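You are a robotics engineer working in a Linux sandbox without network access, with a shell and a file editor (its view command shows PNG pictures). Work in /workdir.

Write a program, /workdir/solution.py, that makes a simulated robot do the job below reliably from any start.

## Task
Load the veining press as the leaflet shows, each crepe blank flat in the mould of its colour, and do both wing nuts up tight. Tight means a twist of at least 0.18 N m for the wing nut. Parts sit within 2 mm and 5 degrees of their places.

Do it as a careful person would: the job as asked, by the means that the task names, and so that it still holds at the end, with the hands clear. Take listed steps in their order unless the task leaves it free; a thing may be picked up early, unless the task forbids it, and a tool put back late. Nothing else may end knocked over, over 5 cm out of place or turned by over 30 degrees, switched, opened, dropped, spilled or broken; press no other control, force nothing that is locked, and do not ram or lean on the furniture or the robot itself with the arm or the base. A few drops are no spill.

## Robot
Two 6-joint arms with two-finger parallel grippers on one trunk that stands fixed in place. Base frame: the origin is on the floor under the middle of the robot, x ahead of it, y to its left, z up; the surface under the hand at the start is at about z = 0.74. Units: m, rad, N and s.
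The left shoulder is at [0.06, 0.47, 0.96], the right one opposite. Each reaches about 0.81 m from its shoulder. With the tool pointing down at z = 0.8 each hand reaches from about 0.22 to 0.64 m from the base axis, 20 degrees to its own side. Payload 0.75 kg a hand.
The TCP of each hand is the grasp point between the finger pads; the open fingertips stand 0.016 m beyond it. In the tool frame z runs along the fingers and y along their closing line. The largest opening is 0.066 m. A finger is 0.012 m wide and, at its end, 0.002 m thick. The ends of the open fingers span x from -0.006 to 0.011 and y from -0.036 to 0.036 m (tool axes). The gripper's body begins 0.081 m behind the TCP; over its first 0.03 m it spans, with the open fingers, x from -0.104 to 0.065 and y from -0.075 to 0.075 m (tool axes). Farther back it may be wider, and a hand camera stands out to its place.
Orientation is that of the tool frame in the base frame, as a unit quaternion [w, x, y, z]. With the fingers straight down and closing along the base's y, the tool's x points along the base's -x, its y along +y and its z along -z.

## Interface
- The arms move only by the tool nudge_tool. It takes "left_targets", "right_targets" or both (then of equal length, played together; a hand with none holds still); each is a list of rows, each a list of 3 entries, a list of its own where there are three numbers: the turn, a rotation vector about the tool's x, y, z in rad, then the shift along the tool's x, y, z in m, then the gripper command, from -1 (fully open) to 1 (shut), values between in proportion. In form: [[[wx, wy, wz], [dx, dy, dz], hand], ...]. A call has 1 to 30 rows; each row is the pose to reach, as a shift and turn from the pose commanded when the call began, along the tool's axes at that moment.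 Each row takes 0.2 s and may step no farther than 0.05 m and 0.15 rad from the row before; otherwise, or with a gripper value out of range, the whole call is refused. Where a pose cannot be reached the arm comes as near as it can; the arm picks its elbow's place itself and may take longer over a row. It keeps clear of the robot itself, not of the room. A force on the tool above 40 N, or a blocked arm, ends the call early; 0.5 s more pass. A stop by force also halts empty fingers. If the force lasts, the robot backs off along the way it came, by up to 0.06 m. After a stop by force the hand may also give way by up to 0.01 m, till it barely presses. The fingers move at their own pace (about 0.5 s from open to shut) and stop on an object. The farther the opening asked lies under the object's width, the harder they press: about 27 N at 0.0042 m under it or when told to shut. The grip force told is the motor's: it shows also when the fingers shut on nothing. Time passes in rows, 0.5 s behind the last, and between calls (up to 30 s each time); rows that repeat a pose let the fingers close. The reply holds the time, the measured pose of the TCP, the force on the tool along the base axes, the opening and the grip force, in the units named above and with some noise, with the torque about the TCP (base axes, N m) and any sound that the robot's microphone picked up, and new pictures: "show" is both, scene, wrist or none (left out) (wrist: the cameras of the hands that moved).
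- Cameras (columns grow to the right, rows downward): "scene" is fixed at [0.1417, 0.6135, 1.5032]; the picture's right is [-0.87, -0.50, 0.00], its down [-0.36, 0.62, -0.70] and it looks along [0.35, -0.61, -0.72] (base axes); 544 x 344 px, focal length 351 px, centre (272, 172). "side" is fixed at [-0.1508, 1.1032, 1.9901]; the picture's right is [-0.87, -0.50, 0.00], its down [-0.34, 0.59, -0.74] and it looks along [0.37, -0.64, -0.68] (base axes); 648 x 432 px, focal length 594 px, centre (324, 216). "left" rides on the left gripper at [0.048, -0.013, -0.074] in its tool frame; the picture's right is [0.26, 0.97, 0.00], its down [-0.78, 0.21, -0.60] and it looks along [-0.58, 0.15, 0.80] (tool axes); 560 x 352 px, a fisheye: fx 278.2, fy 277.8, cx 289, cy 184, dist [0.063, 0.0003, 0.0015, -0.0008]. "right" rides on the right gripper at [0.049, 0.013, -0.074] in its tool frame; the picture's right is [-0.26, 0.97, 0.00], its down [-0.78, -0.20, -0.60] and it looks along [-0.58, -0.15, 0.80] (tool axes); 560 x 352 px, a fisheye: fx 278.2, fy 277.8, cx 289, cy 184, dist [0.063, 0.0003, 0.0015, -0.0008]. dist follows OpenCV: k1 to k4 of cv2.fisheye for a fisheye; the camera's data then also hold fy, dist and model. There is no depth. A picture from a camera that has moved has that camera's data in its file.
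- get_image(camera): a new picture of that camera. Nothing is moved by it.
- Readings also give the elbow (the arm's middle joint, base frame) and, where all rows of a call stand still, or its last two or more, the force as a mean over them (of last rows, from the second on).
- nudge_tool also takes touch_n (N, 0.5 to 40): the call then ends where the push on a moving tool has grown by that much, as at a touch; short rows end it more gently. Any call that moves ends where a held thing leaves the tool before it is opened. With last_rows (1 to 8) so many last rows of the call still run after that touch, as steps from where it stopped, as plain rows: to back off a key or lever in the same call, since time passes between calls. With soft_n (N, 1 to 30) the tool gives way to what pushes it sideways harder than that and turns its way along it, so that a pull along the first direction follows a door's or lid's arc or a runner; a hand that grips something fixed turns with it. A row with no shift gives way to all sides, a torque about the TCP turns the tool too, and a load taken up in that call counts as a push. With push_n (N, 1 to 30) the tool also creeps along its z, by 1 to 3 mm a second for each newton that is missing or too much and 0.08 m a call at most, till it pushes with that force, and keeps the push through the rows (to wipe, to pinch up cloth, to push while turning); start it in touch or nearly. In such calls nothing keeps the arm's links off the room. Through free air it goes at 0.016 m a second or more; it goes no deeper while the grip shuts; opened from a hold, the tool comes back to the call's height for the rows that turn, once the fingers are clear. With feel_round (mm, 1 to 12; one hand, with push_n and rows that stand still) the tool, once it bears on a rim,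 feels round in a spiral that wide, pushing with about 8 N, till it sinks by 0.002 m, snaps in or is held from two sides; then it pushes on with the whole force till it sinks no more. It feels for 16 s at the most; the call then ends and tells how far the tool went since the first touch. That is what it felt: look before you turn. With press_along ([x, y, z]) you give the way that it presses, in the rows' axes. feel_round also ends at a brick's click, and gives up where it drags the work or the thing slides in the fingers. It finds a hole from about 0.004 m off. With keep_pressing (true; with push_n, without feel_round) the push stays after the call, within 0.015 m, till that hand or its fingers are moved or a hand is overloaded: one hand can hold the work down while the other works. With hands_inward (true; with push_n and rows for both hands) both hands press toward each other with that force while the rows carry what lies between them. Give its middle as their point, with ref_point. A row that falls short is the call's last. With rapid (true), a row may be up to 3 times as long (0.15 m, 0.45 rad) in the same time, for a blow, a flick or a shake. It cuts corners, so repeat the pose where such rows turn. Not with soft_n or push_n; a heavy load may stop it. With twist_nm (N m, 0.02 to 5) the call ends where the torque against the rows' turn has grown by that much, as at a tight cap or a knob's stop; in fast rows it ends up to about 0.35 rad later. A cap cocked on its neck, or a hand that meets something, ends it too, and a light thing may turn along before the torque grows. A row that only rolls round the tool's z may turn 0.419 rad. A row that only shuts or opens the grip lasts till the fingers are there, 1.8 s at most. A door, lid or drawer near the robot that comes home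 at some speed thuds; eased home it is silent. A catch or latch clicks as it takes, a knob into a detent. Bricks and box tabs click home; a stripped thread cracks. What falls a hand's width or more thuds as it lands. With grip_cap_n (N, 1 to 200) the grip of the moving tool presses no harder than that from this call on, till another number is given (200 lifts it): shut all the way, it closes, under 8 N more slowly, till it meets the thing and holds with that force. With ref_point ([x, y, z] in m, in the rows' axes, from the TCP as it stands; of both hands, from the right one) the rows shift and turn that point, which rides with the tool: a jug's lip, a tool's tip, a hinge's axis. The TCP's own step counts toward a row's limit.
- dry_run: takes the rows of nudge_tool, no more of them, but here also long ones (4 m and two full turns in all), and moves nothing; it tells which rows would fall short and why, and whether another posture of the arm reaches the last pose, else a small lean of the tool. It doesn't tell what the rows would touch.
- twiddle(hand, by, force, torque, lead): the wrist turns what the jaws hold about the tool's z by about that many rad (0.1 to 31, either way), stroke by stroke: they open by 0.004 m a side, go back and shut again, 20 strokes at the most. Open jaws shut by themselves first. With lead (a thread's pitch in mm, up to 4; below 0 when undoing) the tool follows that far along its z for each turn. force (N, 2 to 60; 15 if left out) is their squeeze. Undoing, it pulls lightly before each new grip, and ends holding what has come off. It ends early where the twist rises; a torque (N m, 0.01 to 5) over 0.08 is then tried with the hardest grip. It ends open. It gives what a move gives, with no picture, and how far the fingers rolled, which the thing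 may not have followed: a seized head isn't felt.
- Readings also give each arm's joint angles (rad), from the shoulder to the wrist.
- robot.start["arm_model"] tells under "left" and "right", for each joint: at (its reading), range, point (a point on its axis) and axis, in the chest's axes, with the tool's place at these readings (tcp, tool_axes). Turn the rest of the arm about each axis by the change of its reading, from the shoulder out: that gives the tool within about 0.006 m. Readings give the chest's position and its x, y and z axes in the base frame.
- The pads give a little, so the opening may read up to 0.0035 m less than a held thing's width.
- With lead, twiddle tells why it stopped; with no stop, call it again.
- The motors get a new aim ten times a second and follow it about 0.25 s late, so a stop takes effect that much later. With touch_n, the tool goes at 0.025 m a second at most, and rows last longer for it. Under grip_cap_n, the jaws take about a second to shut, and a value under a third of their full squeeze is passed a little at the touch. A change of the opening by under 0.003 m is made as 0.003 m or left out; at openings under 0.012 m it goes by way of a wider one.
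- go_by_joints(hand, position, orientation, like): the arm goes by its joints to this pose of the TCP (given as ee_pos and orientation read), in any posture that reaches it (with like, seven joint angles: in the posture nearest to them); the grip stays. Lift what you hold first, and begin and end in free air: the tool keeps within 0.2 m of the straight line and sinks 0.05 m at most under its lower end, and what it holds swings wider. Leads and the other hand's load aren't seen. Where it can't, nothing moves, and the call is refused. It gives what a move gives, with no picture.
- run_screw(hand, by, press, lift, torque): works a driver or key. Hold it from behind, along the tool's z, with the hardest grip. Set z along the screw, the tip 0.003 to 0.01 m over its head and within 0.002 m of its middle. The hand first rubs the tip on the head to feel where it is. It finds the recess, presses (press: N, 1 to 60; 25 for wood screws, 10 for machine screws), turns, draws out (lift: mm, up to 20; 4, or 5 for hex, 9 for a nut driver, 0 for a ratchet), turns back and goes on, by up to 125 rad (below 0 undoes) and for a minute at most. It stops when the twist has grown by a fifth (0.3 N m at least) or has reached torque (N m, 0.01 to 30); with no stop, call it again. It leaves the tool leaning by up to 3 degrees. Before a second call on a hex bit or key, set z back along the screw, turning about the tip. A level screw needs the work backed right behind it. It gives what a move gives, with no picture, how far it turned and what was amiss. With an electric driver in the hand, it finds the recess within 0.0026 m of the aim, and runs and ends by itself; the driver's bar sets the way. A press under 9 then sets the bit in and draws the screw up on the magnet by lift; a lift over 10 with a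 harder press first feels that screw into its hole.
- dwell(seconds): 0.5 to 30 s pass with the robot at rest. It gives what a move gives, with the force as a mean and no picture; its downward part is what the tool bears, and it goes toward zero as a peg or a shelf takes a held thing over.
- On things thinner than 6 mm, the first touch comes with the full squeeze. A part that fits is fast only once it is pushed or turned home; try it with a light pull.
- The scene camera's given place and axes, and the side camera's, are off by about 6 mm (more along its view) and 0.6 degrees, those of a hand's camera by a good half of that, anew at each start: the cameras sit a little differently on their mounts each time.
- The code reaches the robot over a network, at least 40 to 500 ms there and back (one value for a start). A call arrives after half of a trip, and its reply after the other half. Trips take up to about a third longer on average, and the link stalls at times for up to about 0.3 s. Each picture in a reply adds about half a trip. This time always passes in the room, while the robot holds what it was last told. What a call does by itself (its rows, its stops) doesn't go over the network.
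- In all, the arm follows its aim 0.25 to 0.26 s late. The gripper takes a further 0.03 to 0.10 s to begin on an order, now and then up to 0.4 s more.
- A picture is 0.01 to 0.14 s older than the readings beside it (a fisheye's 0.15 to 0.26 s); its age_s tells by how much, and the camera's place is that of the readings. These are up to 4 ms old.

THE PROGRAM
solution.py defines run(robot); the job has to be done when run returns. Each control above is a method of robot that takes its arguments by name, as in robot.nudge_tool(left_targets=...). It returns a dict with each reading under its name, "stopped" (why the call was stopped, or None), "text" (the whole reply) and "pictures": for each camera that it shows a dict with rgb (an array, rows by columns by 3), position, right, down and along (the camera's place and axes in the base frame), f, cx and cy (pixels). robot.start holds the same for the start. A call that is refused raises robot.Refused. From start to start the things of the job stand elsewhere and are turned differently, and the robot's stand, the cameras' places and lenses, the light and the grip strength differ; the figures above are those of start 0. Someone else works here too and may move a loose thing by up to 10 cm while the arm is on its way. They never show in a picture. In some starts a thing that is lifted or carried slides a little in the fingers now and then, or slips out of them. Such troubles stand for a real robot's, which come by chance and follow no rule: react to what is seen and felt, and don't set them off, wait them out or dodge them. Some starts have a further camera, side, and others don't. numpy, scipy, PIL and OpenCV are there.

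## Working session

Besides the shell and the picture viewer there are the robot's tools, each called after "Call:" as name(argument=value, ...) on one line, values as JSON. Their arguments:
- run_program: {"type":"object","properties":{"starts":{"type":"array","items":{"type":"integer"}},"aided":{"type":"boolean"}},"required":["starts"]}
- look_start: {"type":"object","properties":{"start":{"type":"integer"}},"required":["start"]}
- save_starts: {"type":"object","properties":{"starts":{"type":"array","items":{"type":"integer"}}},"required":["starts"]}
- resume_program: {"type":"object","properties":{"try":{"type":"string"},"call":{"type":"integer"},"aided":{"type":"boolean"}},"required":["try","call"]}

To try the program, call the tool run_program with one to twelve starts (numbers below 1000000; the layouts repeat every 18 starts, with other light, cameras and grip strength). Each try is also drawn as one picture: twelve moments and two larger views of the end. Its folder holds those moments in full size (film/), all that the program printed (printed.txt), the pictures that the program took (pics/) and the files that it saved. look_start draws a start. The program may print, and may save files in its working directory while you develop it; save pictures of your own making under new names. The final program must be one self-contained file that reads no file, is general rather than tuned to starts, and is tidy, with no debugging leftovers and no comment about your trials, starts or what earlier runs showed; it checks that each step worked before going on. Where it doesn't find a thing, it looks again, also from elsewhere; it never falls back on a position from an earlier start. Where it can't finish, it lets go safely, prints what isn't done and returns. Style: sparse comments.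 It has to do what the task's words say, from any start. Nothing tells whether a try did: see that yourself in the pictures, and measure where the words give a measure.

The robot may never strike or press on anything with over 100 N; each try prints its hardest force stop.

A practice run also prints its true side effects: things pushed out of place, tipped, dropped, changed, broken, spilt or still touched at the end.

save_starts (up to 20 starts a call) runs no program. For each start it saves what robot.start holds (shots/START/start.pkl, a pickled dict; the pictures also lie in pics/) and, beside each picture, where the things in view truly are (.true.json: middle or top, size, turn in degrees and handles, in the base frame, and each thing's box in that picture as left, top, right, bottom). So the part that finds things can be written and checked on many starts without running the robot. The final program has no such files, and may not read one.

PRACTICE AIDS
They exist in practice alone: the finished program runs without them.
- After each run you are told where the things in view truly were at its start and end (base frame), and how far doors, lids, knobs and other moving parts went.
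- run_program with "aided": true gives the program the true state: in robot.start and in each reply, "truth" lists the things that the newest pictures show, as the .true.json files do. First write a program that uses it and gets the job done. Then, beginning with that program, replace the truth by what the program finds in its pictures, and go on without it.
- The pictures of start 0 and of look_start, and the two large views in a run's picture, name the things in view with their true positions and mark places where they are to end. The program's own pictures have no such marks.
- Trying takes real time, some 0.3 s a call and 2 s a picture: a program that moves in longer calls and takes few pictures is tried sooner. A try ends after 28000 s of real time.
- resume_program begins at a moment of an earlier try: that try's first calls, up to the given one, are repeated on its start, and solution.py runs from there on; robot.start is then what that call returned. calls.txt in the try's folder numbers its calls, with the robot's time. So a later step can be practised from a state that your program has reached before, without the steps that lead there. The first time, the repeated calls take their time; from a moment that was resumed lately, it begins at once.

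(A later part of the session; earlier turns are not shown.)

```bash
cd /workdir && cat src/p6_handling.py
```

```text
# ---------------------------------------------------------------- handling

WORK_SPOT = np.array([0.31, -0.025, TABLE])
SPARE_SPOTS = [(x, y) for y in (0.36, 0.29, 0.43, 0.22) for x in (0.3, 0.34, 0.27)]
OVER_STUDS = TABLE + STUD_HEIGHT + 0.03
BOARD_SWAY, PRESS_TRAIL, SLIDING_GAP = 0.146, 0.16, 0.012


def grasp_seat(yaw, pitch, slope, tip):
    """A thing's pose in the tool frame when the point between the fingertips is at tip, in the thing's frame."""
    axes = pointing(yaw, pitch, slope)
    return inverse(frame(np.asarray(tip) - FINGERTIP * axes[:, 2], axes))


def backed(pose, distance):
    return shifted(pose, -distance * pose[:3, 2])


def fingertips(opening):
    return np.array([(x, y * (opening / 2 + 0.001), FINGERTIP) for x in (-0.006, 0.006) for y in (1, -1)])


def on(shape, pose, other):
    """Whether something lies over a shape's top."""
    x, y, z = apply(inverse(pose), other[:3, 3])
    return abs(x) < shape.length / 2 and abs(y) < shape.width / 2 and z > shape.height - 0.004


def towed(press, stud, shift):
    """The press after a pull at a stud. The stud turns in the fingers, so the rest swings in behind like a trailer."""
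    lever = press[:3, :3] @ stud
    before = np.arctan2(np.cross(lever, shift)[2], lever @ shift)
    after = 2 * np.arctan(np.tan(before / 2) * np.exp(-np.linalg.norm(shift) / PRESS_TRAIL))
    return shifted(turned(press, (before - after) * Z, apply(press, stud)), shift)


class Handling(Bench):
    """Finding the press and moving things."""

    board_home = None

    def locate_top(self, arm):
        """Places the press by its uppermost part."""
        top, height = (self.top, self.stack - PLATE) if self.top else (PRESS, 0)
        rough = shifted(self.press, height * Z)
        found = self.measure(arm, top, rough, LEVEL)
        if found is None:
            found = self.find(arm, top, rough, LEVEL)
        self.press = like(shifted(found, -height * Z), self.press, PRESS)

    def studs(self):
        """The studs that the next parts go over, and some points on them."""
        washers = len(self.washered) == 2
        studs = Studs(self.stack, STUDS[[k for k in self.bare if washers or k not in self.washered]], washers)
        return studs, apply(self.press, studs.edges(np.ones(3))[::4, :3])

    def press_in(self, views):
        """The pose of the press by its studs; None if they aren't about where they were."""
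        studs, _ = self.studs()
        spread = LEVEL if len(studs.feet) == 2 else LEVEL * [1, 1, 1, 1, 1, 1e-4]
        shifts = [(0, 0), *circle(0.007, count=6), *circle(0.015, count=12)]
        fits = [fit(studs, self.press @ frame((x, y, 0)), views, spread, (10, 6, 4, 2, 1.5)) for x, y in shifts]
        pose, matched, seen = max(fits, key=lambda result: result[1] * (result[2] > 0.6))
        return pose if matched > 0.6 and seen > 0.6 else None

    def locate_press(self, arm):
        """Measures the studs from near by, after a search if they aren't where they were."""
        for attempt in range(4):
            if attempt:
                self.locate_top(arm)
            pose = self.press_in(self.views_of(arm, self.studs()[1], (0.12, 0.2)))
            if pose is not None:
                self.press = pose
                return
        raise Trouble("the studs were not found")

    def strain(self, press):
        """How far a place of the press is from being in easy reach of both arms."""
        studs = np.linalg.norm((apply(press, STUDS) - self.right.shoulder)[:, :2], axis=1).max()
        return max(studs - 0.55, np.linalg.norm((press[:3, 3] - self.left.shoulder)[:2]) - 0.56)

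    def plan_drag(self, leaner):
        """An arm, a stud and the tool's first and last pose for a pull that brings the press near, with most room."""
        blocks, plans, parts = self.blocks(PRESS), [], np.linspace(0, 1, 9)
        hand, outline = hand_points(0.03), PRESS.hull * [1, 1, 0] + 0.015 * Z
        scatter = (0.015, 0.025, 0) if leaner is None else (0.04, 0.06, 0)
        for _ in range(2500):
            arm, stud = self.arms[self.random.integers(2)], STUDS[self.random.choice(self.bare)]
            skew, pitch, swing, *off = self.random.uniform(-1, 1, 6) * [0.5, 1.0, 0.8, *scatter]
            shift = 0 * Z
            for _ in range(4):
                shift = shift + WORK_SPOT + off - towed(self.press, stud, shift)[:3, 3]
            middle = apply(self.press, stud + max(STUD_HEIGHT - 0.025, self.stack + 0.022) * Z)
            grasps = [frame(middle + part * shift, pointing(bearing(arm, middle) + skew + part * swing, abs(pitch)))
                      for part in parts]
            if (all(arm.reaches(pose, 0.03) for pose in [shifted(grasps[k], 0.04 * Z) for k in (0, -1)] + grasps)
                    and all(clearance(apply(pose, hand), blocks) > 0.01 for pose in grasps)):
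                way = [towed(self.press, stud, part * shift) for part in parts]
                room = np.minimum([clearance(apply(pose, outline), blocks) for pose in way], 0.02)
                pushed = max(-unit(self.press[:3, :3] @ stud) @ shift, 0)
                cost = (0.5 * abs(pitch) + 0.3 * abs(skew) + 0.4 * abs(swing - yaw_of(inverse(way[0]) @ way[-1]))
                        + 10 * pushed + 40 * self.strain(way[-1]) - 100 * (room.mean() + room.min()))
                if leaner is not None:
                    cost -= 100 * min(self.gap(leaner, PRESS, way[-1]), 0.035)
                plans.append((cost, (arm, stud, grasps[0], grasps[-1])))
        if not plans:
            raise Trouble("the press can't be reached")
        return cheapest_first(plans)[0]

    def drag(self, arm, first, last, opening):
        """Pinches a post at one pose of the tool and takes it to another. Returns the shift made."""
        arm.grip(opening)
        self.travel(arm, self.raised(arm, first, first[2, 3] + 0.045))
        arm.line(first)
        arm.settle(first, 0.002)
        arm.grip(0)
        start = arm.pose
        if arm.opening > 0.003:
            arm.line(last, 0.008)
            arm.settle(last, 0.004, tries=2)
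        shift = (arm.pose - start)[:3, 3] * [1, 1, 0]
        arm.grip(opening)
        arm.line(self.raised(arm, arm.pose, arm.pose[2, 3] + 0.045))
        arm.grip(WIDEST)
        return shift

    def drag_press(self, leaner=None):
        """Slides the press by a stud, and away from a thing that lies against it if there is one."""
        arm, stud, first, last = self.plan_drag(leaner)
        planned = apply(self.press, stud)
        self.locate_press(arm)
        off = apply(self.press, stud) - planned
        if np.linalg.norm(off) < 0.012:
            self.press = towed(self.press, stud, self.drag(arm, shifted(first, off), last, 0.04))
            self.locate_top(arm)

    def draw_near(self, allowed=0.025):
        """Slides the press till both arms reach it with ease."""
        for _ in range(4):
            if self.strain(self.press) < allowed or not self.bare:
                return
            self.drag_press()
        if self.strain(self.press) > 0.03:
            raise Trouble("the press would not come near")

    def locate_board(self):
        """Measures the blank board; what lies on it is taken to have gone along."""
        before, pose = self.board, self.measure(self.right, BOARD, self.board, LEVEL)
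        if pose is None:
            pose = self.find(self.right, BOARD, before, LEVEL)
        self.carry_along(like(pose, before, BOARD))

    def carry_along(self, board):
        for shape, pose in self.loose.items():
            if on(BOARD, self.board, pose):
                self.loose[shape] = board @ inverse(self.board) @ pose
        self.board = board

    def drag_board(self, shift):
        """Slides the blank board by an empty peg, rather by the one that leaves it turned as it was at first."""
        arm, hand, options = self.right, hand_points(0.024), []
        for peg, yaw, pitch in itertools.product(PEGS, np.arange(-1.5, 1.6, 0.25), (0, 0.2, 0.4, 0.6)):
            swing = np.cross(self.board[:3, :3] @ peg, shift)[2] / BOARD_SWAY ** 2
            askew = abs(yaw_of(inverse(self.board_home) @ self.board) + swing)
            grasp = backed(frame(apply(self.board, peg), pointing(yaw, pitch)), FINGERTIP - 0.003 * pitch)
            room = clearance(apply(grasp, hand) + 0.01 * Z, self.blocks(BOARD))
            if room > 0.002 and all(arm.reaches(pose, 0.03) for pose in (grasp, shifted(grasp, shift))):
                options.append((6 * askew + pitch + 0.1 * abs(yaw) - 100 * min(room, 0.012), grasp))
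        if not options:
            raise Trouble("no peg of the blank board is free")
        grasp = cheapest_first(options)[0]
        self.carry_along(shifted(self.board, self.drag(arm, grasp, shifted(grasp, shift), 0.024)))
        self.locate_board()

    def gap(self, shape, support, pose):
        """How far a loose thing is from the blank board or the press's base at some pose."""
        return distances(apply(self.loose[shape], shape.hull), [block_of(support, pose)]).min()

    def free(self, shape):
        """Slides the blank board or the press away from a thing on the table beside it. Returns whether it did."""
        if apply(self.loose[shape], shape.hull)[:, 2].min() > TABLE + 0.008:
            return False
        from_board, from_press = self.gap(shape, BOARD, self.board), self.gap(shape, PRESS, self.press)
        if from_press < min(from_board, 0.025) and self.bare:
            self.drag_press(shape)
        elif from_board < 0.035:
            self.locate_board()
            middle = apply(inverse(self.board) @ self.loose[shape], shape.middle)
            side = np.argmax(abs(middle[:2]) - [BOARD.length / 2, BOARD.width / 2])
            self.drag_board(-0.03 * np.sign(middle[side]) * self.board[:3, side])
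        else:
            return False
        return True

    def laid_flat(self, pose):
        """A measured pose made level, if it about lies on one of the surfaces under it."""
        for floor in self.floors(pose[:3, 3]):
            if abs(pose[2, 3] - floor) < 0.002 and tilt_of(pose) < 0.09:
                return flat(*pose[:2, 3], floor, yaw_of(pose))
        return pose

    def feasible(self, arm, grasp, opening, blocks):
        if not all(arm.reaches(pose, 0.03) for pose in (grasp, backed(grasp, 0.035), shifted(grasp, 0.02 * Z))):
            return False
        points = hand_points(opening)
        return (clearance(apply(grasp, points) + 0.003 * Z, blocks) > 0.0005
                and clearance(apply(grasp, points[points[:, 2] < -0.04]), blocks) > 0.008)

    def choose_seat(self, arm, shape, pose, seats, opening, goals=()):
        """The first of some grips that the arm can take, and with which it reaches one of the goals, if any."""
        hand, blocks = hand_points(opening), self.blocks(shape)
        for seat in seats:
            grasp = pose @ inverse(seat)
            if (all(arm.reaches(p, 0.03) for p in (grasp, backed(grasp, 0.035), shifted(grasp, 0.012 * Z)))
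                    and clearance(apply(grasp, hand), blocks) > 0.0005
                    and (not goals or self.placing(arm, shape, seat, goals) is not None)):
                return seat
        return None

    def release_pose(self, shape, seat, goal, floor):
        """The tool's pose that leaves a held thing at its goal, or as near over it as the fingertips can go."""
        grasp = goal @ inverse(seat)
        lowest = apply(grasp, fingertips(shape.width + 0.006))[:, 2].min()
        return shifted(grasp, max(floor + 0.0015 - lowest, 0) * Z)

    def placing(self, arm, shape, seat, goals):
        """The goal for a held thing that is the easiest to reach, from over the studs down."""
        hand, blocks, options = hand_points(shape.width + 0.006), self.blocks(), []
        for goal in goals:
            low = self.release_pose(shape, seat, goal, TABLE + self.stack)
            high = shifted(goal @ inverse(seat), (TABLE + STUD_HEIGHT + 0.012 - goal[2, 3]) * Z)
            if arm.reaches(low, 0.03) and arm.reaches(high, 0.03) and clearance(apply(low, hand), blocks) > 0:
                options.append((abs(arm.joints(low)[5]), goal))
        return cheapest_first(options)[0] if options else None

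    def pick(self, arm, shape, pose, seat, opening, force, width=None):
        """Takes a thing from a measured pose and lifts it."""
        self.take_turn(arm)
        arm.grip(opening)
        self.travel(arm, backed(pose @ inverse(seat), 0.035))
        view = self.snap(arm)
        now = nut_near(view, pose) if shape in NUTS else pose_near(shape, view, pose)
        if now is None:
            raise Trouble(f"the {shape.name} is no longer where it was")
        grasp = now @ inverse(seat)
        arm.line(backed(grasp, 0.008))
        arm.settle(backed(grasp, 0.008), 0.0015)
        arm.line(grasp)
        arm.settle(grasp, 0.0012, tries=4, height=1)
        if clearance(apply(grasp, fingertips(opening)), self.blocks(shape)) < 0.001:
            arm.line(shifted(arm.pose, -0.0025 * Z), 0.003)
            force = min(force, 8) if shape.height < 0.005 else force
        arm.grip(0, force)
        arm.pinched = width or np.ptp(apply(seat, shape.hull)[:, 1])
        if arm.opening < arm.pinched - 0.004:
            self.release(arm, opening)
            raise Trouble(f"the fingers missed the {shape.name}")
        del self.loose[shape]
        arm.held = shape, inverse(arm.pose) @ now
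        arm.line(self.raised(arm, arm.pose, max(arm.pose[2, 3] + 0.03, OVER_STUDS * on(PRESS, self.press, now))))
        self.snap(arm, width is None)

    def plan_shove(self, shape):
        """An arm, its first touch and a shift that bring a thing into the open and nearer to that arm."""
        pose, hand, blocks, plans = self.loose[shape], hand_points(SLIDING_GAP), self.blocks(shape), []
        hull, spot = apply(pose, shape.hull)[::len(shape.hull) // 60 + 1], apply(pose, shape.height * Z)
        walls = [(into, size) for into, size in blocks if size[2] - into[2, 3] > hull[:, 2].min() + 0.004]
        hull[:, 2] = TABLE
        for _ in range(3000):
            arm, (skew, pitch, way, length) = self.arms[self.random.integers(2)], self.random.uniform(-1, 1, 4)
            axes = pointing(bearing(arm, spot) + 2 * skew, 0.9 * pitch)
            touch = backed(frame(spot + 0.006 * abs(axes[2, 0]) * Z, axes), FINGERTIP)
            shifts = np.linspace(0, 0.06 + 0.035 * length, 7)[:, None] * heading(np.pi * way)
            ends = (0.03 * Z, -0.006 * Z, shifts[-1], shifts[-1] + 0.03 * Z)
            if not all(arm.reaches(shifted(touch, shift), 0.03) for shift in ends):
                continue
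            room = [distances(hull + shift, walls).min() for shift in shifts]
            hand_room = min(clearance(apply(touch, hand) + shift + 0.003 * Z, blocks) for shift in shifts)
            jam = max(min(room[0], 0.003) - min(room), 0) + max(0.002 - hand_room, 0)
            far = max(abs(np.linalg.norm((spot + shifts[-1] - arm.shoulder)[:2]) - 0.42) - 0.1, 0)
            if jam < 0.003:
                cost = 10 * jam + 0.6 * far - min(room[-1], 0.035) + 0.02 * abs(pitch) + 0.001 * length
                plans.append((cost, (arm, touch, shifts[-1])))
        return cheapest_first(plans)[0] if plans else None

    def loosen(self, arm, shape):
        """Makes room round a flat thing that one arm has measured and neither can grip. Returns the arm to go on."""
        plan = self.plan_shove(shape)
        if (plan is None or tilt_of(self.loose[shape]) > 0.4) and self.free(shape):
            return arm
        if plan is None:
            raise Trouble(f"the {shape.name} can't be reached as it lies")
        return self.shove(arm, shape, *plan)

    def shove(self, seer, shape, arm, touch, shift):
        """Slides a flat thing under the fingertips. Returns the arm that slid it."""
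        if arm is not seer:
            moved = -self.loose[shape][:3, 3] + self.locate(arm, shape)[:3, 3]
            if np.linalg.norm(moved) > 0.02:
                return arm
            touch = shifted(touch, moved)
        self.take_turn(arm)
        arm.grip(SLIDING_GAP)
        self.travel(arm, shifted(touch, 0.03 * Z))
        arm.line(shifted(touch, 0.004 * Z))
        arm.settle(shifted(touch, 0.004 * Z), 0.0015, tries=3)
        arm.line(shifted(touch, -0.005 * Z), 0.003)
        arm.push(4)
        arm.line(shifted(arm.pose, shift), 0.005)
        arm.push(0)
        self.loose[shape] = shifted(self.loose[shape], 0.8 * (arm.pose - touch)[:3, 3] * [1, 1, 0])
        arm.line(shifted(arm.pose, 0.01 * Z), 0.004)
        arm.line(self.raised(arm, arm.target, OVER_STUDS))
        arm.grip(WIDEST)
        return arm

    def thread(self, arm, place, sink):
        """Gets a held thing's holes so far over the studs, by light tries. Place is its goal in the press's frame."""
        shape = arm.held[0]
        most_tilt = 0.6 if shape in WASHERS else 0.16
        for attempt in range(9):
            if attempt % 3 == 0:
                self.locate_press(arm)
                top = shifted(self.press @ place, (STUD_HEIGHT - place[2, 3]) * Z)
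                self.travel(arm, shifted(top, 0.012 * Z) @ inverse(arm.held[1]))
                self.snap(arm, True)
            self.hover(arm, shifted(top, min(0.0003 * (attempt // 2), 0.001) * heading(2.4 * attempt) + 0.002 * Z))
            arm.line(shifted(arm.pose, (top[2, 3] - sink - (arm.pose @ arm.held[1])[2, 3]) * Z), 0.003)
            self.snap(arm, True)
            now = inverse(top) @ arm.pose @ arm.held[1]
            if apply(now, shape.holes)[:, 2].max() < -0.45 * sink and tilt_of(now) < most_tilt:
                return
            arm.line(shifted(arm.pose, (sink + 0.008) * Z))
            self.snap(arm, True)
        raise Trouble(f"the {shape.name} would not go over the studs")

    def hover(self, arm, goal, within=0.0004):
        """Brings a held thing to rest at a pose in free air, as exactly as the arm can."""
        pose = goal @ inverse(arm.held[1])
        arm.line(shifted(pose, 0.002 * Z))
        return arm.settle(pose, within, apply(arm.held[1], arm.held[0].holes), 12, 0.3)

    def release(self, arm, width):
        arm.grip(width)
        arm.held = None
        arm.line(backed(arm.target, 0.02), 0.01)
        arm.line(self.raised(arm, arm.target, OVER_STUDS))
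        arm.grip(WIDEST)

    def put_aside(self, arm):
        """Lays a held thing on a free part of the table, or a washer on the pressure plate, where both arms reach."""
        (shape, seat), opening = arm.held, min(arm.pinched + 0.012, WIDEST)
        spots = [(x, y * arm.sign, TABLE) for x, y in SPARE_SPOTS]
        if shape in WASHERS:
            self.locate_top(arm)
            spots = [apply(self.press, (x, 0, self.stack)) for x in (0, 0.015, -0.015)]
        blocks, options = self.blocks(), []
        for spot, yaw in itertools.product(spots, np.arange(12) * np.pi / 6):
            goal = flat(*spot, yaw)
            low = self.release_pose(shape, seat, goal, spot[2])
            room = distances(apply(goal, shape.hull) + 0.012 * Z, blocks).min()
            if room > 0.01 and self.feasible(arm, low, opening, blocks):
                options.append((0.01 * abs(arm.joints(low)[5]) - min(room, 0.04), (goal, low)))
        if not options:
            raise Trouble(f"there is no room to put the {shape.name} down")
        goal, low = cheapest_first(options)[0]
        # A washer that has tipped up between the pads is wiped flat by coming down at a slant.
        self.travel(arm, shifted(low, 0.04 * Z + 0.035 * (shape in WASHERS) * low[:3, 0] * [1, 1, 0]))
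        arm.line(low, 0.006)
        self.loose[shape] = goal
        self.release(arm, opening)

    def recover(self, arm):
        """Gets a hand empty and clear of things after something went wrong."""
        if arm.pressing:
            arm.push(0)
        if arm.held is not None and (arm.width > 0 or arm.opening < 0.0008):
            pose = arm.pose @ arm.held[1]
            self.loose[arm.held[0]], arm.held = flat(*pose[:2, 3], TABLE, yaw_of(pose)), None
        if arm.held is None and arm.width == 0:
            arm.grip(min(arm.opening + 0.014, WIDEST))
        arm.run_through(arm.between(arm.pose, self.raised(arm, arm.pose, OVER_STUDS + 0.02)))
        arm.resync()
        if arm.held is not None:
            self.put_aside(arm)
        arm.grip(WIDEST)
```

```bash
cd /workdir && cat src/p7_nuts.py src/p8_job.py
```

```text
# ---------------------------------------------------------------- standing the nuts up and doing them up

# Pairs of points by which a nut can be pinched: across its hub, and the hub's two faces.
HUB, ENDS = np.array([[[0, -HUB_RADIUS, 0.007], [0, HUB_RADIUS, 0.007]], [[0, 0, 0], [0, 0, HUB_HEIGHT]]])
HUB_SEATS = [grasp_seat(yaw, 0, 0, (0, 0, 0.003)) for yaw in (0, np.pi)]
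PITCHES = np.arange(-0.7, 0.95, 0.1)
NUT_GAP, TURNING_GAP, MOST_LEAN = 0.027, 0.052, 1.1
THREAD_PITCH, WASHER, STROKE_END = 0.00125, 0.003, 2.7
TIGHT, TIGHT_ENOUGH = 0.35, 0.25


def nut_grips(pose):
    """Grips for moving a nut as it lies, each with its risk."""
    floor, wings = apply(pose, NUT.hull)[:, 2].min(), pose[:3, 0]
    errors = (0, 0.15, -0.15, 0.3, -0.3, 0.45, -0.45)
    for (pair, depth), side in itertools.product(((HUB, 0.004), (ENDS, 0)), (1, -1)):
        start, end = apply(pose, pair)
        line = side * unit(end - start)
        for skew, slant, pitch in itertools.product(errors[:5], errors, PITCHES if abs(line[2]) < 0.72 else []):
            axes = pointing(np.arctan2(-line[0], line[1]) + skew, pitch, np.arcsin(line[2]) + slant)
            tip = (start + end) / 2 + axes @ [0.004 * (wings @ axes[:, 0]) * (wings @ axes[:, 2]), 0, depth]
            tip -= max(floor + abs(axes[2, :2]) @ [0.006, NUT_GAP / 2] - tip[2], 0) / abs(axes[2, 2]) * axes[:, 2]
            shallow = depth - (tip - (start + end) / 2) @ axes[:, 2]
            risk = 3 * abs(skew) + 2 * abs(slant) + 0.5 * abs(pitch) + abs(wings @ axes[:, 2]) + abs(line[2])
            if shallow < 0.005:
                yield risk + 200 * shallow, (inverse(backed(frame(tip, axes), FINGERTIP)) @ pose, NUT_GAP, pair)


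def rough_grips(pose):
    """Grips about a nut's middle from any side, each with its risk. The nut may turn as the fingers shut."""
    hull, middle = apply(pose, NUT.hull), apply(pose, NUT.middle)
    for yaw, pitch in itertools.product(np.arange(32) * np.pi / 16, PITCHES):
        axes = pointing(yaw, pitch)
        width = 2 * abs((hull - middle) @ axes[:, 1]).max()
        tip = middle + (hull[:, 2].min() + 0.006 * abs(axes[2, 0]) - middle[2]) / axes[2, 2] * axes[:, 2]
        yield 40 * width + 0.3 * abs(pitch), (inverse(backed(frame(tip, axes), FINGERTIP)) @ pose, width + 0.008, None)


def squared(seat, pair):
    """A nut's seat once the pads lie flat on it."""
    start, end = apply(seat, pair)
    line, middle = unit(end - start) * np.sign((end - start)[1]), (start + end) / 2
    return shifted(turned(seat, np.cross(line, Y), middle), -middle[1] * Y)


class Fastening(Handling):
    """The wing nuts."""

    idle_torque = 0.1

    def setting_down(self, arm, nut, seat, opening):
        """The tool's pose that stands a held nut on the pressure plate, or leaves it tipped as little as can be."""
        blocks, options = self.blocks(nut), []
        lean = np.arccos(-seat[2, 2])
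        for extra, x, yaw in itertools.product((0, 0.1, 0.2, 0.6, 1.0), (0, 0.012, -0.012), np.arange(32) * np.pi / 16):
            goal = self.press @ flat(x, 0, self.stack, yaw)
            tool, tipped = goal @ inverse(seat), min(max(lean - MOST_LEAN, 0) + extra, lean + 0.2)
            tool = turned(tool, tipped * unit(np.cross(tool[:3, 2], -Z) + 1e-9), goal[:3, 3])
            lowest = min(apply(tool @ seat, NUT.hull)[:, 2].min(), apply(tool, fingertips(arm.opening))[:, 2].min())
            tool = shifted(tool, (goal[2, 3] - lowest) * Z)
            if self.feasible(arm, tool, opening, blocks):
                q, body = arm.joints(tool), apply(tool, [p for p in hand_points(opening) if p[2] < -0.02])
                ease = min(q[4], 0.9) - 0.2 * abs(q[5]) + 50 * min(clearance(body, blocks), 0.02)
                options.append((10 * extra + 20 * abs(x) - ease, tool))
        if not options:
            raise Trouble("a wing nut can't be set down as it is held")
        return cheapest_first(options)[0]

    def put_aside(self, arm):
        """A nut is stood on the pressure plate: only so high up can the hand lean far enough."""
        nut = arm.held[0]
        if nut not in NUTS:
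            return super().put_aside(arm)
        self.locate_top(arm)
        opening = arm.opening + 0.008
        tool = self.setting_down(arm, nut, arm.held[1], opening)
        self.travel(arm, shifted(tool, 0.02 * Z))
        arm.line(shifted(tool, 0.005 * Z))
        arm.settle(shifted(tool, 0.005 * Z), 0.0015, tries=3, height=1)
        arm.line(shifted(tool, -0.002 * Z), 0.003)
        self.loose[nut] = flat(*apply(arm.pose, arm.held[1][:3, 3])[:2], TABLE + self.stack, 0)
        self.release(arm, opening)

    def shift_nut(self, arm, nut):
        """Takes a nut as it lies, if need be with the other arm, and puts it on the pressure plate."""
        pose, blocks = self.loose[nut], self.blocks(nut)
        for taker, grips in itertools.product((arm, self.other(arm)), (nut_grips, rough_grips)):
            options = [(risk + self.random.uniform(0, 0.1), grip) for risk, grip in grips(pose)]
            for seat, opening, pair in cheapest_first(options):
                if self.feasible(taker, pose @ inverse(seat), opening, blocks):
                    pose = pose if taker is arm else like(self.locate(taker, nut), pose, nut)
                    self.pick(taker, nut, pose, seat, opening, 12, 0.012)
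                    if pair is not None and taker.opening < np.linalg.norm(pair[1] - pair[0]):
                        taker.held = nut, squared(taker.held[1], pair)
                    self.put_aside(taker)
                    return
        if not self.free(nut):
            raise Trouble("a wing nut can't be reached as it lies")

    def stand_nut(self, arm, nut):
        """Gets a nut upright to where it can be taken from straight above. Returns its pose and the grip."""
        for _ in range(6):
            pose = self.locate(arm, nut)
            level = flat(*pose[:3, 3], yaw_of(pose))
            seats = sorted(HUB_SEATS, key=lambda seat: abs(arm.joints(level @ inverse(seat))[5]))
            seat = self.choose_seat(arm, nut, level, seats, NUT_GAP) if tilt_of(pose) < 0.12 else None
            if seat is not None:
                return level, seat
            self.shift_nut(arm, nut)
        raise Trouble("a wing nut would not stand")

    def start_nut(self, arm, stud):
        """Sets a nut on a stud and gives it its first turn."""
        nut = NUTS[stud]
        self.draw_near()
        self.pick(arm, nut, *self.stand_nut(arm, nut), NUT_GAP, 200)
        places = [flat(*STUDS[stud, :2], self.stack + WASHER, yaw) for yaw in np.arange(0, 2 * np.pi, 0.1)]
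        place = min(places, key=lambda place: abs(arm.joints(self.press @ place @ inverse(arm.held[1]))[5] + 2.6))
        self.thread(arm, place, 0.008)
        if arm.held[1][2, 2] > -np.cos(0.12):
            raise Trouble("a wing nut has tipped in the fingers")
        arm.push(7)
        arm.roll(STROKE_END - arm.goal[5], 0.2)
        arm.push(0)
        self.bare.remove(stud)
        self.release(arm, TURNING_GAP)

    def nut_on_stud(self, arm, stud):
        """The pose of the nut on a stud. If there is none, the stud counts as bare again."""
        for attempt in range(3):
            if attempt:
                self.locate_top(arm)
            rough = self.press @ frame(STUDS[stud] + (self.stack + WASHER + 0.003) * Z)
            pose = upright_nut(self.nut_views(arm, apply(rough, NUT.middle)), rough)
            if pose is not None and -0.006 < pose[2, 3] - rough[2, 3] < 0.012:
                self.press = shifted(self.press, (pose - rough)[:3, 3] * [1, 1, 0])
                return pose
        self.bare.append(stud)
        self.loose[NUTS[stud]] = flat(*rough[:2, 3], TABLE, 0)
        raise Trouble("a wing nut is not on its stud")

    @staticmethod
    def turning_grasp(arm, pose):
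        """The grip on an upright nut's hub that leaves the most room to turn clockwise."""
        grasps = [grasp for seat in HUB_SEATS for grasp in [pose @ inverse(seat)] if arm.reaches(grasp, 0.02)]
        if not grasps:
            raise Trouble("a stud is out of reach")
        return min(grasps, key=lambda grasp: arm.joints(grasp)[5])

    def reach_round(self, arm, pose):
        """Lowers the open fingers about a nut on its stud."""
        grasp = self.turning_grasp(arm, pose)
        self.take_turn(arm)
        arm.grip(TURNING_GAP)
        self.travel(arm, shifted(grasp, 0.03 * Z))
        arm.line(shifted(grasp, 0.001 * Z))

    def take_hold(self, arm, pose, force):
        """Centres the open fingers on the nut between them, grips it and presses. Returns its pose."""
        now = nut_near(self.snap(arm), pose)
        if now is None:
            raise Trouble("a wing nut is not between the fingers")
        grasp = min((now @ inverse(seat) for seat in HUB_SEATS), key=lambda grasp: apart(grasp, arm.pose)[1])
        arm.settle(grasp, 0.0007, tries=4)
        arm.grip(0)
        if abs(arm.opening - 0.015) > 0.003:
            raise Trouble("the fingers missed the hub of a wing nut")
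        arm.push(force)
        self.press = shifted(self.press, (now - pose)[:3, 3] * [1, 1, 0])
        return now

    def run_down(self, arm, pose):
        """Turns a nut stroke by stroke. Returns whether it has met resistance."""
        self.reach_round(arm, pose)
        for _ in range(16):
            pose = self.take_hold(arm, pose, 7)
            angle = STROKE_END - arm.goal[5]
            free = arm.roll(angle, 0.2, twist_nm=0.15)
            if free:
                self.idle_torque = (self.idle_torque + np.clip(arm.torque, 0, 0.2)) / 2
            else:
                arm.aim = arm.q.copy()
            arm.push(0)
            arm.grip(TURNING_GAP)
            if not free:
                break
            pose = pose @ flat(0, 0, -THREAD_PITCH * angle / (2 * np.pi), -angle)
            pose[2, 3] = max(pose[2, 3], TABLE + self.stack + WASHER)
            arm.roll(-np.pi)
        arm.line(shifted(arm.pose, 0.035 * Z))
        arm.resync()
        arm.grip(WIDEST)
        return not free

    def tighten(self, arm, pose):
        """Turns a seated nut on in small steps. Returns whether it is tight."""
        self.reach_round(arm, pose)
        self.take_hold(arm, pose, 13)
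        most = 0
        for _ in range(16):
            arm.roll(0.07)
            most = max(most, arm.torque - self.idle_torque)
            if most > TIGHT:
                break
        arm.push(0)
        self.release(arm, TURNING_GAP)
        return most > TIGHT_ENOUGH

    def do_up(self, arm, stud, seated=False):
        for _ in range(6):
            pose = self.nut_on_stud(arm, stud)
            if not seated or pose[2, 3] > TABLE + self.stack + WASHER + 0.0025:
                seated = self.run_down(arm, pose)
            elif self.tighten(arm, pose):
                return
            else:
                seated = False
        raise Trouble("a wing nut would not go tight")


# ---------------------------------------------------------------- the job

DROP_DRIFT = 0.0009  # a blank lands this much ahead of where the hand camera sees it


def plate_seats():
    options = itertools.product((0, np.pi), np.arange(-0.3, 0.31, 0.1), np.arange(-0.36, 0.37, 0.03),
                                (0, 0.015, -0.015), (-1, 0, 0.7))
    return cheapest_first((abs(pitch + 0.05) + 4 * abs(slope) + 12 * abs(shift) + depth,
                           grasp_seat(yaw, pitch, slope, (shift, 0, depth * 0.003)))
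                          for yaw, pitch, slope, shift, depth in options)


def blank_seats():
    def seat(yaw, skew, pitch, slope, depth):
        ahead = 0.005 * np.sin(pitch) + 0.008 * abs(skew) * np.sign(pitch)
        return grasp_seat(yaw + skew, pitch, slope, ahead * heading(yaw + skew) + (depth - 0.015 * abs(slope)) * Z)

    options = itertools.product((0, np.pi), np.arange(-0.5, 0.51, 0.125), np.arange(-0.7, 0.71, 0.07),
                                (0, 0.2, -0.2, 0.35, -0.35), (-0.0035, -0.002, 0.0006))
    return cheapest_first((abs(pitch) + 3 * abs(skew) + 4 * abs(slope) + 100 * depth,
                           seat(yaw, skew, pitch, slope, depth)) for yaw, skew, pitch, slope, depth in options)


def washer_seats():
    return cheapest_first(
        (abs(pitch) + 0.1 * abs(yaw) + depth / 2, grasp_seat(yaw, pitch, 0, (0, 0, depth * 0.0025)))
        for yaw in np.arange(-3, 3.1, 0.25) for pitch in np.arange(-0.7, 0.71, 0.1) for depth in (-1, 0.4))


def lies_at(shape, pose, place, beside, above, angle):
    off = inverse(place) @ like(pose, place, shape)
    return np.hypot(*off[:2, 3]) < beside and abs(off[2, 3]) < above and np.linalg.norm(rotvec(off)) < angle


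class Job(Fastening):
    """The steps of the job."""

    troubled = False

    def survey_right(self):
        """Calibrates the right arm on the blank board and the press."""
        for arm in self.arms:
            arm.resync()
        self.peer(self.right, frame((0.36, -0.28, 1.0), pointing(0)))
        board, = self.calibrate(self.right, [BOARD], BOARD_SIDE)
        self.board = like(board, flat(0, 0, 0, -np.pi / 2), BOARD)
        self.press, = self.calibrate(self.right, [PRESS], MIDDLE, 7)

    def survey_left(self):
        """Calibrates the left arm on the moulds."""
        self.peer(self.left, frame((0.36, 0.28, 1.0), pointing(0)))
        self.loose.update(zip(MOULDS, self.calibrate(self.left, MOULDS, RACK_SIDE)))

    def join_arms(self):
        """Finds the waists' offsets, which only show as a disagreement about the press, and notes the parts."""
        self.locate_top(self.right)
        before, (seen,) = self.press, self.calibrate(self.left, [PRESS], self.press[:3, 3], 7)
        self.locate_top(self.right)
        if apart(before, self.press)[0] > 0.008:
            raise Trouble("the press has been moved")
        slopes = [arm.sign * np.r_[np.cross(Z, seen[:3, 3] - arm.shoulder)[:2], 0.5] for arm in self.arms]
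        miss = np.r_[(self.press - seen)[:2, 3], 0.5 * wrap(yaw_of(self.press) - yaw_of(seen), np.pi)]
        left, right = map(Arm.swivel, self.arms, np.linalg.lstsq(np.transpose(slopes), miss, rcond=None)[0])
        self.press, self.board = right @ self.press, right @ self.board
        self.board_home = self.board
        petal, leaf, cover = (left @ self.loose[mould] for mould in MOULDS)
        self.loose.update(zip(MOULDS, (petal, leaf, cover)))
        self.loose[PRESSURE_PLATE] = blend(petal, like(leaf, petal, LEAF_MOULD), 0.5)
        self.rack = flat(*(petal + cover)[:2, 3] / 2, TABLE, yaw_of(leaf))
        for shape, spot in zip([LEAF_BLANK, PETAL_BLANK, *WASHERS], STANDS):
            self.loose[shape] = self.board @ frame(spot)

    def note_nuts(self):
        """They are in the way of the next steps. One that isn't seen now is looked for again later."""
        for nut in NUTS:
            with contextlib.suppress(NotFound):
                self.locate(self.right, nut)

    def bring_press(self):
        self.draw_near(0.012)
        for arm in (self.left, self.right):
            self.press, = self.calibrate(arm, [PRESS], self.press[:3, 3], 7)

    def bring_board(self):
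        for _ in range(3):
            self.locate_board()
            toward = (self.right.shoulder - apply(self.board, STANDS[0])) * [1, 1, 0]
            if np.linalg.norm(toward) < 0.61:
                return
            self.drag_board(unit(toward) * (np.linalg.norm(toward) - 0.585))

    def return_board(self):
        if self.board_home is None:
            return
        self.locate_board()
        for _ in range(2):
            if apart(self.board, self.board_home)[0] > 0.025:
                self.drag_board(self.board_home[:3, 3] - self.board[:3, 3])

    def fetch(self, arm, shape, seats, widest, force, places):
        """Picks up a thing that an arm has measured, with the other arm if need be.

        Returns the arm, and the one of some places in the press's frame that it can bring the thing to.
        """
        for _ in range(8):
            self.draw_near()
            pose, goals = self.laid_flat(self.loose[shape]), [self.press @ place for place in places]
            choices = ((taker, opening, self.choose_seat(taker, shape, pose, seats, opening, aims))
                       for aims in (goals, []) for taker in (arm, self.other(arm))
                       for opening in (widest, shape.width + 0.007))
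            taker, opening, seat = next((choice for choice in choices if choice[2] is not None), (None,) * 3)
            if taker is arm:
                break
            arm = taker or self.loosen(arm, shape)
            self.locate(arm, shape)
        else:
            raise Trouble(f"the {shape.name} can't be taken as it lies")
        self.pick(arm, shape, pose, seat, opening, force)
        goal = self.placing(arm, shape, arm.held[1], goals)
        if goal is None:
            raise Trouble(f"the {shape.name} can't be brought to its place as it is held")
        return arm, inverse(self.press) @ goal

    def slip_on(self, arm, shape, seats, opening, places):
        """Puts a plate or a washer over the studs and sees that it lies on the stack."""
        def seated():
            return lies_at(shape, self.locate(arm, shape), self.press @ places[0], 0.008, 0.0025, 0.15)

        if not seated():
            arm, place = self.fetch(arm, shape, seats, opening, 200, places)
            self.thread(arm, place, 0.008 if shape.period else 0.007)
            arm.line(self.release_pose(shape, arm.held[1], self.press @ place, TABLE + self.stack), 0.006)
            self.loose[shape] = self.press @ place
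            self.release(arm, opening)
            if not seated():
                raise Trouble(f"the {shape.name} does not lie on the stack")
        del self.loose[shape]

    def stack_plate(self, shape):
        self.slip_on(self.left, shape, plate_seats(), WIDEST, [flat(0, 0, self.stack, yaw) for yaw in (0, np.pi)])
        self.stack, self.top = self.stack + PLATE, shape

    def put_washer(self, stud):
        places = [flat(*STUDS[stud, :2], self.stack, yaw) for yaw in np.arange(0, 6.2, 0.3)]
        self.slip_on(self.right, WASHERS[stud], washer_seats(), 0.04, places)
        self.washered.append(stud)

    def in_mould(self, arm, shape):
        """A blank's place and its pose there, if any, from the same pictures, and half the mould's play on the studs.

        The place lies between the middle of the mould and that of the press.
        """
        rough = self.press @ frame((0, 0, self.stack - PLATE))
        views = self.views_of(arm, np.vstack([apply(rough, self.top.rims[::5, :3]), self.studs()[1]]), (0.17, 0.25), 3)
        mould, press = pose_in(self.top, views, rough), self.press_in(views)
        if mould is None:
            self.locate_top(arm)
            raise Trouble(f"the {self.top.name} is not where it was")
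        play = 0 * Z if press is None else np.clip((press - mould)[:3, 3] * [0.5, 0.5, 0], -0.0006, 0.0006)
        place = like(shifted(flat(*mould[:3, 3], yaw_of(mould)), play + (PLATE - POCKET) * Z), self.loose[shape], shape)
        return place, pose_in(shape, views, place), play

    def drop_blank(self, arm, shape):
        places = [flat(0, 0, self.stack - POCKET, yaw) for yaw in (0, np.pi)]
        arm, place = self.fetch(arm, shape, blank_seats(), 0.042, 5, places)
        self.locate_top(arm)
        goal = self.press @ place
        goal = shifted(goal, DROP_DRIFT * (goal @ inverse(arm.held[1]))[:3, 0] * [1, 1, 0])
        self.travel(arm, shifted(goal, 0.025 * Z) @ inverse(arm.held[1]))
        for height in (0.006, 0.0):
            self.snap(arm)
            low = shifted(self.release_pose(shape, arm.held[1], goal, TABLE + self.stack), height * Z)
            arm.line(low)
            arm.settle(low, 0.0005 + height / 5, [arm.held[1][:3, 3]], 8, 0.4)
        self.loose[shape] = goal
        self.release(arm, 0.042)

    def slide_blank(self, arm, shape, pose, place):
        """Moves a blank under two fingertips, one on each side of its wire, and watches it go."""
        def watch(rough):
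            seen = pose_near(shape, self.snap(arm), rough)
            if seen is None:
                raise Trouble(f"the {shape.name} is not under the fingers")
            return flat(*seen[:2, 3], rough[2, 3], yaw_of(seen))

        now, place = (flat(*each[:2, 3], place[2, 3], yaw_of(each)) for each in (pose, place))
        touches = [now @ inverse(grasp_seat(yaw, 0, 0, shape.height * Z)) for yaw in (0, np.pi)]
        touch = min(touches, key=lambda touch: abs(arm.joints(touch)[5]))
        arm.grip(SLIDING_GAP)
        self.travel(arm, shifted(touch, 0.07 * Z))
        arm.line(shifted(touch, 0.005 * Z))
        now, motion = watch(now), place @ inverse(now)
        goal = motion @ now
        for _ in range(4):
            arm.settle(shifted(touch, 0.004 * Z), 0.001, tries=3)
            arm.line(shifted(touch, -0.002 * Z), 0.003)
            arm.push(7)
            for _ in range(5):
                now = watch(now)
                if lies_at(shape, now, goal, 0.0003, 1, 0.03):
                    break
                arm.settle(goal @ inverse(now) @ arm.pose, 0.00025, tries=2)
            arm.push(0)
            arm.line(shifted(arm.pose, 0.005 * Z), 0.003)
            now = watch(now)
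            if lies_at(shape, now, goal, 0.00045, 1, 0.04):
                break
        arm.line(self.raised(arm, arm.target, OVER_STUDS))
        arm.grip(WIDEST)

    def lay_blank(self, shape):
        arm, pocket = self.right, self.press @ frame((0, 0, self.stack - POCKET))
        if not lies_at(shape, self.locate(arm, shape), pocket, 0.02, 0.006, 0.5):
            self.drop_blank(arm, shape)
        for attempt in range(6):
            place, pose, play = self.in_mould(arm, shape)
            if pose is None or not lies_at(shape, pose, place, 0.02, 0.006, 0.5):
                break
            beside = 0.0011 + 0.0001 * attempt
            if all(lies_at(shape, pose, shifted(place, off), beside, 0.002, 0.05) for off in (play, -play)):
                del self.loose[shape]
                return
            self.slide_blank(arm, shape, pose, place)
        raise Trouble(f"the {shape.name} does not lie flat in the middle of its mould")

    def put_nut(self, stud):
        if stud in self.bare:
            self.start_nut(self.right, stud)
        self.do_up(self.right, stud)

    def check_nut(self, stud):
        self.do_up(self.right, stud, True)

    def persist(self, step, *things):
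        """Does a step, and again with empty hands whenever it goes wrong. Returns whether it is done."""
        for _ in range(12):
            try:
                if self.troubled:
                    self.clear_hands()
                step(*things)
                self.troubled = False
                return True
            except Exception as trouble:
                print(f"Trouble: {trouble}")
                self.troubled = True
        return False

    def clear_hands(self):
        for arm in self.arms:
            if arm not in self.parked:
                self.recover(arm)

    def withdraw(self):
        self.clear_hands()
        for arm in self.arms:
            self.park(arm)


def run(robot):
    job = Job(robot)
    steps = [("survey of the blank board", job.survey_right),
             ("survey of the moulds", job.survey_left),
             ("survey of the press", job.join_arms),
             ("survey of the wing nuts", job.note_nuts),
             ("press within reach", job.bring_press),
             ("blanks within reach", job.bring_board),
             ("leaf mould", job.stack_plate, LEAF_MOULD),
             ("leaf blank", job.lay_blank, LEAF_BLANK),
             ("petal mould", job.stack_plate, PETAL_MOULD),
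             ("petal blank", job.lay_blank, PETAL_BLANK),
             ("cover mould", job.stack_plate, COVER_MOULD),
             ("pressure plate", job.stack_plate, PRESSURE_PLATE),
             ("first washer", job.put_washer, 0),
             ("second washer", job.put_washer, 1),
             ("first wing nut", job.put_nut, 0),
             ("second wing nut", job.put_nut, 1),
             ("check of the first wing nut", job.check_nut, 0)]
    while steps and job.persist(*steps[0][1:]):
        steps.pop(0)
    for step in (("blank board back in its place", job.return_board), ("hands clear", job.withdraw)):
        if not job.persist(step[1]):
            steps.append(step)
    print("Not done: " + ", ".join(step[0] for step in steps) if steps else "Done.")
```

```bash
cd /workdir && grep -n "==" runs/077_start40/dbg.txt | head -40; ls runs/077_start40; cat dev/dbg.py dev/setup.py dev/full.py
```

```text
3: 116 #48 == survey_right OK
5: 183 #78 == survey_left OK
13: 271 #111 == join_arms OK
18: 316 #129 == note_nuts OK
31: 533 #209 == bring_press OK
36: 586 #233 == bring_board OK
44: 670 #273 == stack_plate_leaf_mould OK
52: 759 #318 == lay_blank_leaf_blank OK
68: 915 #396 == stack_plate_petal_mould OK
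78:1064 #475 == lay_blank_petal_blank OK
86:1164 #525 == stack_plate_cover_mould OK
93:1245 #564 == stack_plate_pressure_plate OK
101:1356 #620 == put_washer_0 OK
109:1434 #661 == put_washer_1 OK
141:1867 #897 == put_nut_0 OK
235:2930 #1460 == put_nut_1 OK
239:2984 #1491 == check_nut_0 OK
243:3025 #1510 == return_board OK
245:3035 #1515 == withdraw OK
bring_board.pkl
bring_press.pkl
calls.txt
check_nut_0.pkl
dbg.txt
film
film.png
join_arms.pkl
lay_blank_leaf_blank.pkl
lay_blank_petal_blank.pkl
log.pkl
note_nuts.pkl
pics
printed.txt
put_nut_0.pkl
put_nut_1.pkl
put_washer_0.pkl
put_washer_1.pkl
return_board.pkl
solution.py
stack_plate_cover_mould.pkl
stack_plate_leaf_mould.pkl
stack_plate_petal_mould.pkl
stack_plate_pressure_plate.pkl
survey_left.pkl
survey_right.pkl
withdraw.pkl
import pickle as _pk, time as _tm, traceback as _tb
np.set_printoptions(precision=2,suppress=True,linewidth=200)
_F=open('dbg.txt','w');STORE=[];VIEWS=[];_T=[0.0];NC=[0]
def D(*a): print('%4.0f #%d'%(_T[0],NC[0]),*a,file=_F,flush=True)
def err(a,b): return np.r_[(a[:3,3]-b[:3,3])*1e3,np.degrees(rotvec(a@inverse(b)))]
def P6(p): return 'None' if p is None else '(%.1f %.1f %.1f yaw %.1f tilt %.1f roll %.0f)'%(*(p[:3,3]*1e3),np.degrees(yaw_of(p)),np.degrees(tilt_of(p)),np.degrees(np.arcsin(p[2,0])))
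def extra(o): return [l for l in o['text'].split('\n') if not l.startswith(('left_','right_','time','chest','left joints','right joints'))]
def dump(x=None): _pk.dump(dict(store=STORE,views=VIEWS,x=x),open('log.pkl','wb'))
_read=Arm.read
def _r(self,reply):
    _read(self,reply)
    if reply is not self.robot.start: NC[0]+=1
    _T[0]=reply['time']
    if reply['stopped'] or 'out of reach' in reply['text']: D('  STOP',self.side,reply['stopped'] or extra(reply))
    for side,p in (reply.get('pictures') or {}).items():
        if side==self.side: VIEWS.append(dict(n=NC[0],side=side,pic=dict(p,rgb=cv2.imencode('.png',np.asarray(p['rgb'],np.uint8))[1]),errors=self.errors.copy(),seat=getattr(self,'seat',None),tones=self.table_tones,opening=self.opening,q=self.q.copy()))
Arm.read=_r
def trace(cls,name,show=lambda r:P6(r) if isinstance(r,np.ndarray) else str(r)[:60]):
    f=getattr(cls,name)
    def g(self,*a,**k):
        d=' '.join(getattr(x,'name',getattr(x,'side','')) for x in a).strip()
        try: r=f(self,*a,**k)
        except Trouble as e: D(name,d,'TROUBLE',e);raise
        D(name,d,'->',show(r));return r
    setattr(cls,name,g)
def guarded(f):
    def run(robot):
        t=_tm.process_time()
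        try: f(robot)
        except Exception: D(_tb.format_exc())
        import resource;D('cpu %.0f'%(_tm.process_time()-t),'MB',resource.getrusage(0).ru_maxrss//1024);dump()
    return run
_sw=Arm.swivel
def _sww(self,a): D('swivel',self.side,'%.1f deg'%np.degrees(a));return _sw(self,a)
Arm.swivel=_sww
for n in('measure_leaning','free','measure','find','nut_on_stud','run_down','put_aside','recover'): trace(Job,n)
trace(Job,'drag',lambda r:str(r*1e3))
0 and trace(Job,'choose_seat',lambda s:'None' if s is None else 'pos %s toolz %s tooly %s'%(inverse(s)[:3,3]*1e3,inverse(s)[:3,2],inverse(s)[:3,1]))
_cal=Bench.calibrate
def _c(self,arm,*a):
    r=_cal(self,arm,*a);D('calibrate',arm.side,[P6(p) for p in r],arm.errors[:6]*1e3,arm.errors[17:20]*1e3);return r
Bench.calibrate=_c
_fit=fit
def fit(shape,pose,views,*a,**k):
    r=_fit(shape,pose,views,*a,**k)
    if VERBOSE[0]: D('   fit',shape.name,len(views),P6(r[0]),'m %.2f s %.2f'%r[1:],'moved',err(r[0],pose))
    return r
VERBOSE=[0]
_cb=calibrate
def calibrate(arm,views,things):
    r=_cb(arm,views,things)
    if r is None: D('   calibrate FAILED')
    return r
def key(s): return s.name+(str(WASHERS.index(s)) if s in WASHERS else str(NUTS.index(s)) if s in NUTS else '')
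def save(J,name):
    import copy
    S={k:v for k,v in J.__dict__.items() if k not in('left','right','arms','parked','loose','top','random')}
    S['loose']={key(k):v for k,v in J.loose.items()};S['top']=J.top and J.top.name;S['parked']=[a.side for a in J.parked]
    for a in(J.left,J.right): S[a.side]={k:v for k,v in a.__dict__.items() if k not in('robot','groups','view','reply','held')}
    _pk.dump(S,open(name+'.pkl','wb'));0
def restore(robot,S):
    J=Job.__new__(Job);J.__dict__.update(S);J.random=np.random.default_rng(1);J.washered={True:[0,1],False:[]}[S['washered']] if isinstance(S['washered'],bool) else S['washered']
    by={key(s):s for s in [*globals().values(),*WASHERS,*NUTS] if isinstance(s,(Shape,Nut))}
    J.loose={by[k]:v for k,v in S['loose'].items() if k in by};J.top=by.get(S['top'])
    for side in('left','right'):
        a=Arm.__new__(Arm);a.__dict__.update(S[side]);a.pinched=a.pressing=0;a.robot=robot;a.groups=[];a.view=a.held=None;a.reply=robot.start;a.read(robot.start);setattr(J,side,a)
    J.arms=J.left,J.right
    J.parked={getattr(J,s) for s in S['parked']}
    for a in J.arms: a.resync()
    J.parked={a for a in J.arms if abs(a.pose[1,3])>0.39 and a.pose[2,3]>0.97}
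    return J
_hp=held_pose
def held_pose(shape,view,seat):
    p=_hp(shape,view,seat)
    if p is None: D('   held: LOST');return p
    m=fit(shape,p,[view],IN_HAND,(1.5,))[1];e=err(inverse(view.hand())@p,seat)
    if m<0.6 or abs(e[:3]).max()>0.8 or abs(e).max()>3: D('   held',shape.name,'m %.2f'%m,'moved',e)
    return p
_pick=Handling.pick
def _p(self,arm,shape,pose,seat,*a):
    g=pose@inverse(seat);D('pick',arm.side,shape.name,'at',P6(pose),'toolz',g[:3,2],'tooly',g[:3,1],'seat',seat[:3,3]*1e3)
    _pick(self,arm,shape,pose,seat,*a);D('   picked open %.1f'%(arm.opening*1e3),'vs plan',err(arm.held[1],seat))
Job.pick=_p
_sd=Job.setting_down
def _s(self,arm,nut,seat,*a):
    t=_sd(self,arm,nut,seat,*a);D('setting_down nut %s toolz %s q %s'%(P6(t@seat),t[:3,2],arm.joints(t)));return t
_psh=Job.plan_shove
def _sh(self,shape):
    r=_psh(self,shape);r and D('plan shove',shape.name,r[0].side,'toolz',r[1][:3,2],'by',r[2]*1e3);return r
Job.plan_shove=_sh
Job.setting_down=_s
#,lambda s:'None' if s is None else 'pos %s toolz %s'%(s[:3,3]*1e3,s[:3,2]))
def truth(arm,name):
    return [([round(v,4) for v in t['centre']],t.get('yaw'),t.get('tilt')) for t in arm.reply.get('truth',[]) if name in t['name']]

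_persist=Job.persist
def _ps(self,step,*things):
    def st(*a):
        try: step(*a)
        except Trouble as e: D('!! TROUBLE',e);raise
        except Exception: D('!! ERROR',_tb.format_exc());raise
    name=step.__name__+''.join('_'+getattr(t,'name',str(t)).replace(' ','_') for t in things)
    r=_persist(self,st,*things);D('==',name,'OK' if r else 'FAILED');
    if 'truth' in self.right.robot.start and step.__name__=='lay_blank': TT(self,things[0].name[:4],'base')
    if 'truth' in self.right.robot.start and step.__name__=='withdraw': TT(self,'')
    save(self,name);return r
Job.persist=_ps
_im=Job.in_mould
def _i(self,arm,shape):
    place,pose,play=_im(self,arm,shape);D('in_mould',P6(place),None if pose is None else err(inverse(place)@like(pose,place,shape),np.eye(4)),'play',play*1e3);return place,pose,play
Job.in_mould=_i
_th=Job.take_hold
def _t(self,arm,pose,force):
    r=_th(self,arm,pose,force);D('   hold',err(r,pose)[[0,1,5]],'z %.1f'%(r[2,3]*1e3),'open %.1f q6 %.2f'%(arm.opening*1e3,arm.q[5]),'hand',((arm.pose@HUB_SEATS[0])[:3,3]-r[:3,3])*1e3,'F',arm.reply['right_contact_force'],'idle %.2f'%self.idle_torque);return r
Job.take_hold=_t
TQ=[];_ro=Arm.roll
def _rr(self,a,*b,**k):
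    r=_ro(self,a,*b,**k)
    if 0<a<0.1: TQ.append(self.torque)
    return r
Arm.roll=_rr
def TT(J,*names):
    o=J.right.robot.get_image(camera='scene');NC[0]+=1
    D('TRUTH',[(t['name'][:12],[round(v*1e3,1) for v in t['centre']],t.get('yaw'),t.get('tilt')) for t in o.get('truth',[]) if any(n in t['name'] for n in names)])

_ti=Job.tighten
def _tt(self,*a):
    TQ.clear();r=_ti(self,*a);D('tighten',r,TQ,'idle %.2f'%self.idle_torque);return r
Job.tighten=_tt
for _n in('locate_press','locate_top'):
    def _w(f,n):
        def g(self,arm):
            p=self.press;f(self,arm);D(n,arm.side,P6(self.press),'moved',err(self.press,p)[[0,1,5]],'strain %.3f'%self.strain(self.press))
        return g
    setattr(Job,_n,_w(getattr(Job,_n),_n))

_hv=Job.hover
def _h(self,arm,goal,*a):
    r=_hv(self,arm,goal,*a);D('   hover miss %.2f'%(r*1e3));return r
Job.hover=_h
trace(Job,'slide_blank')
_pd=Job.plan_drag
def _pdd(self,leaner):
    r=_pd(self,leaner);D('plan drag',r[0].side,'stud',r[1][0],'by',(r[3]-r[2])[:3,3]*1e3,'hand turn %.0f'%np.degrees(rotvec(r[3]@inverse(r[2]))[2]),'expect',P6(towed(self.press,r[1],(r[3]-r[2])[:3,3])));return r
Job.plan_drag=_pdd

run=guarded(run)
```

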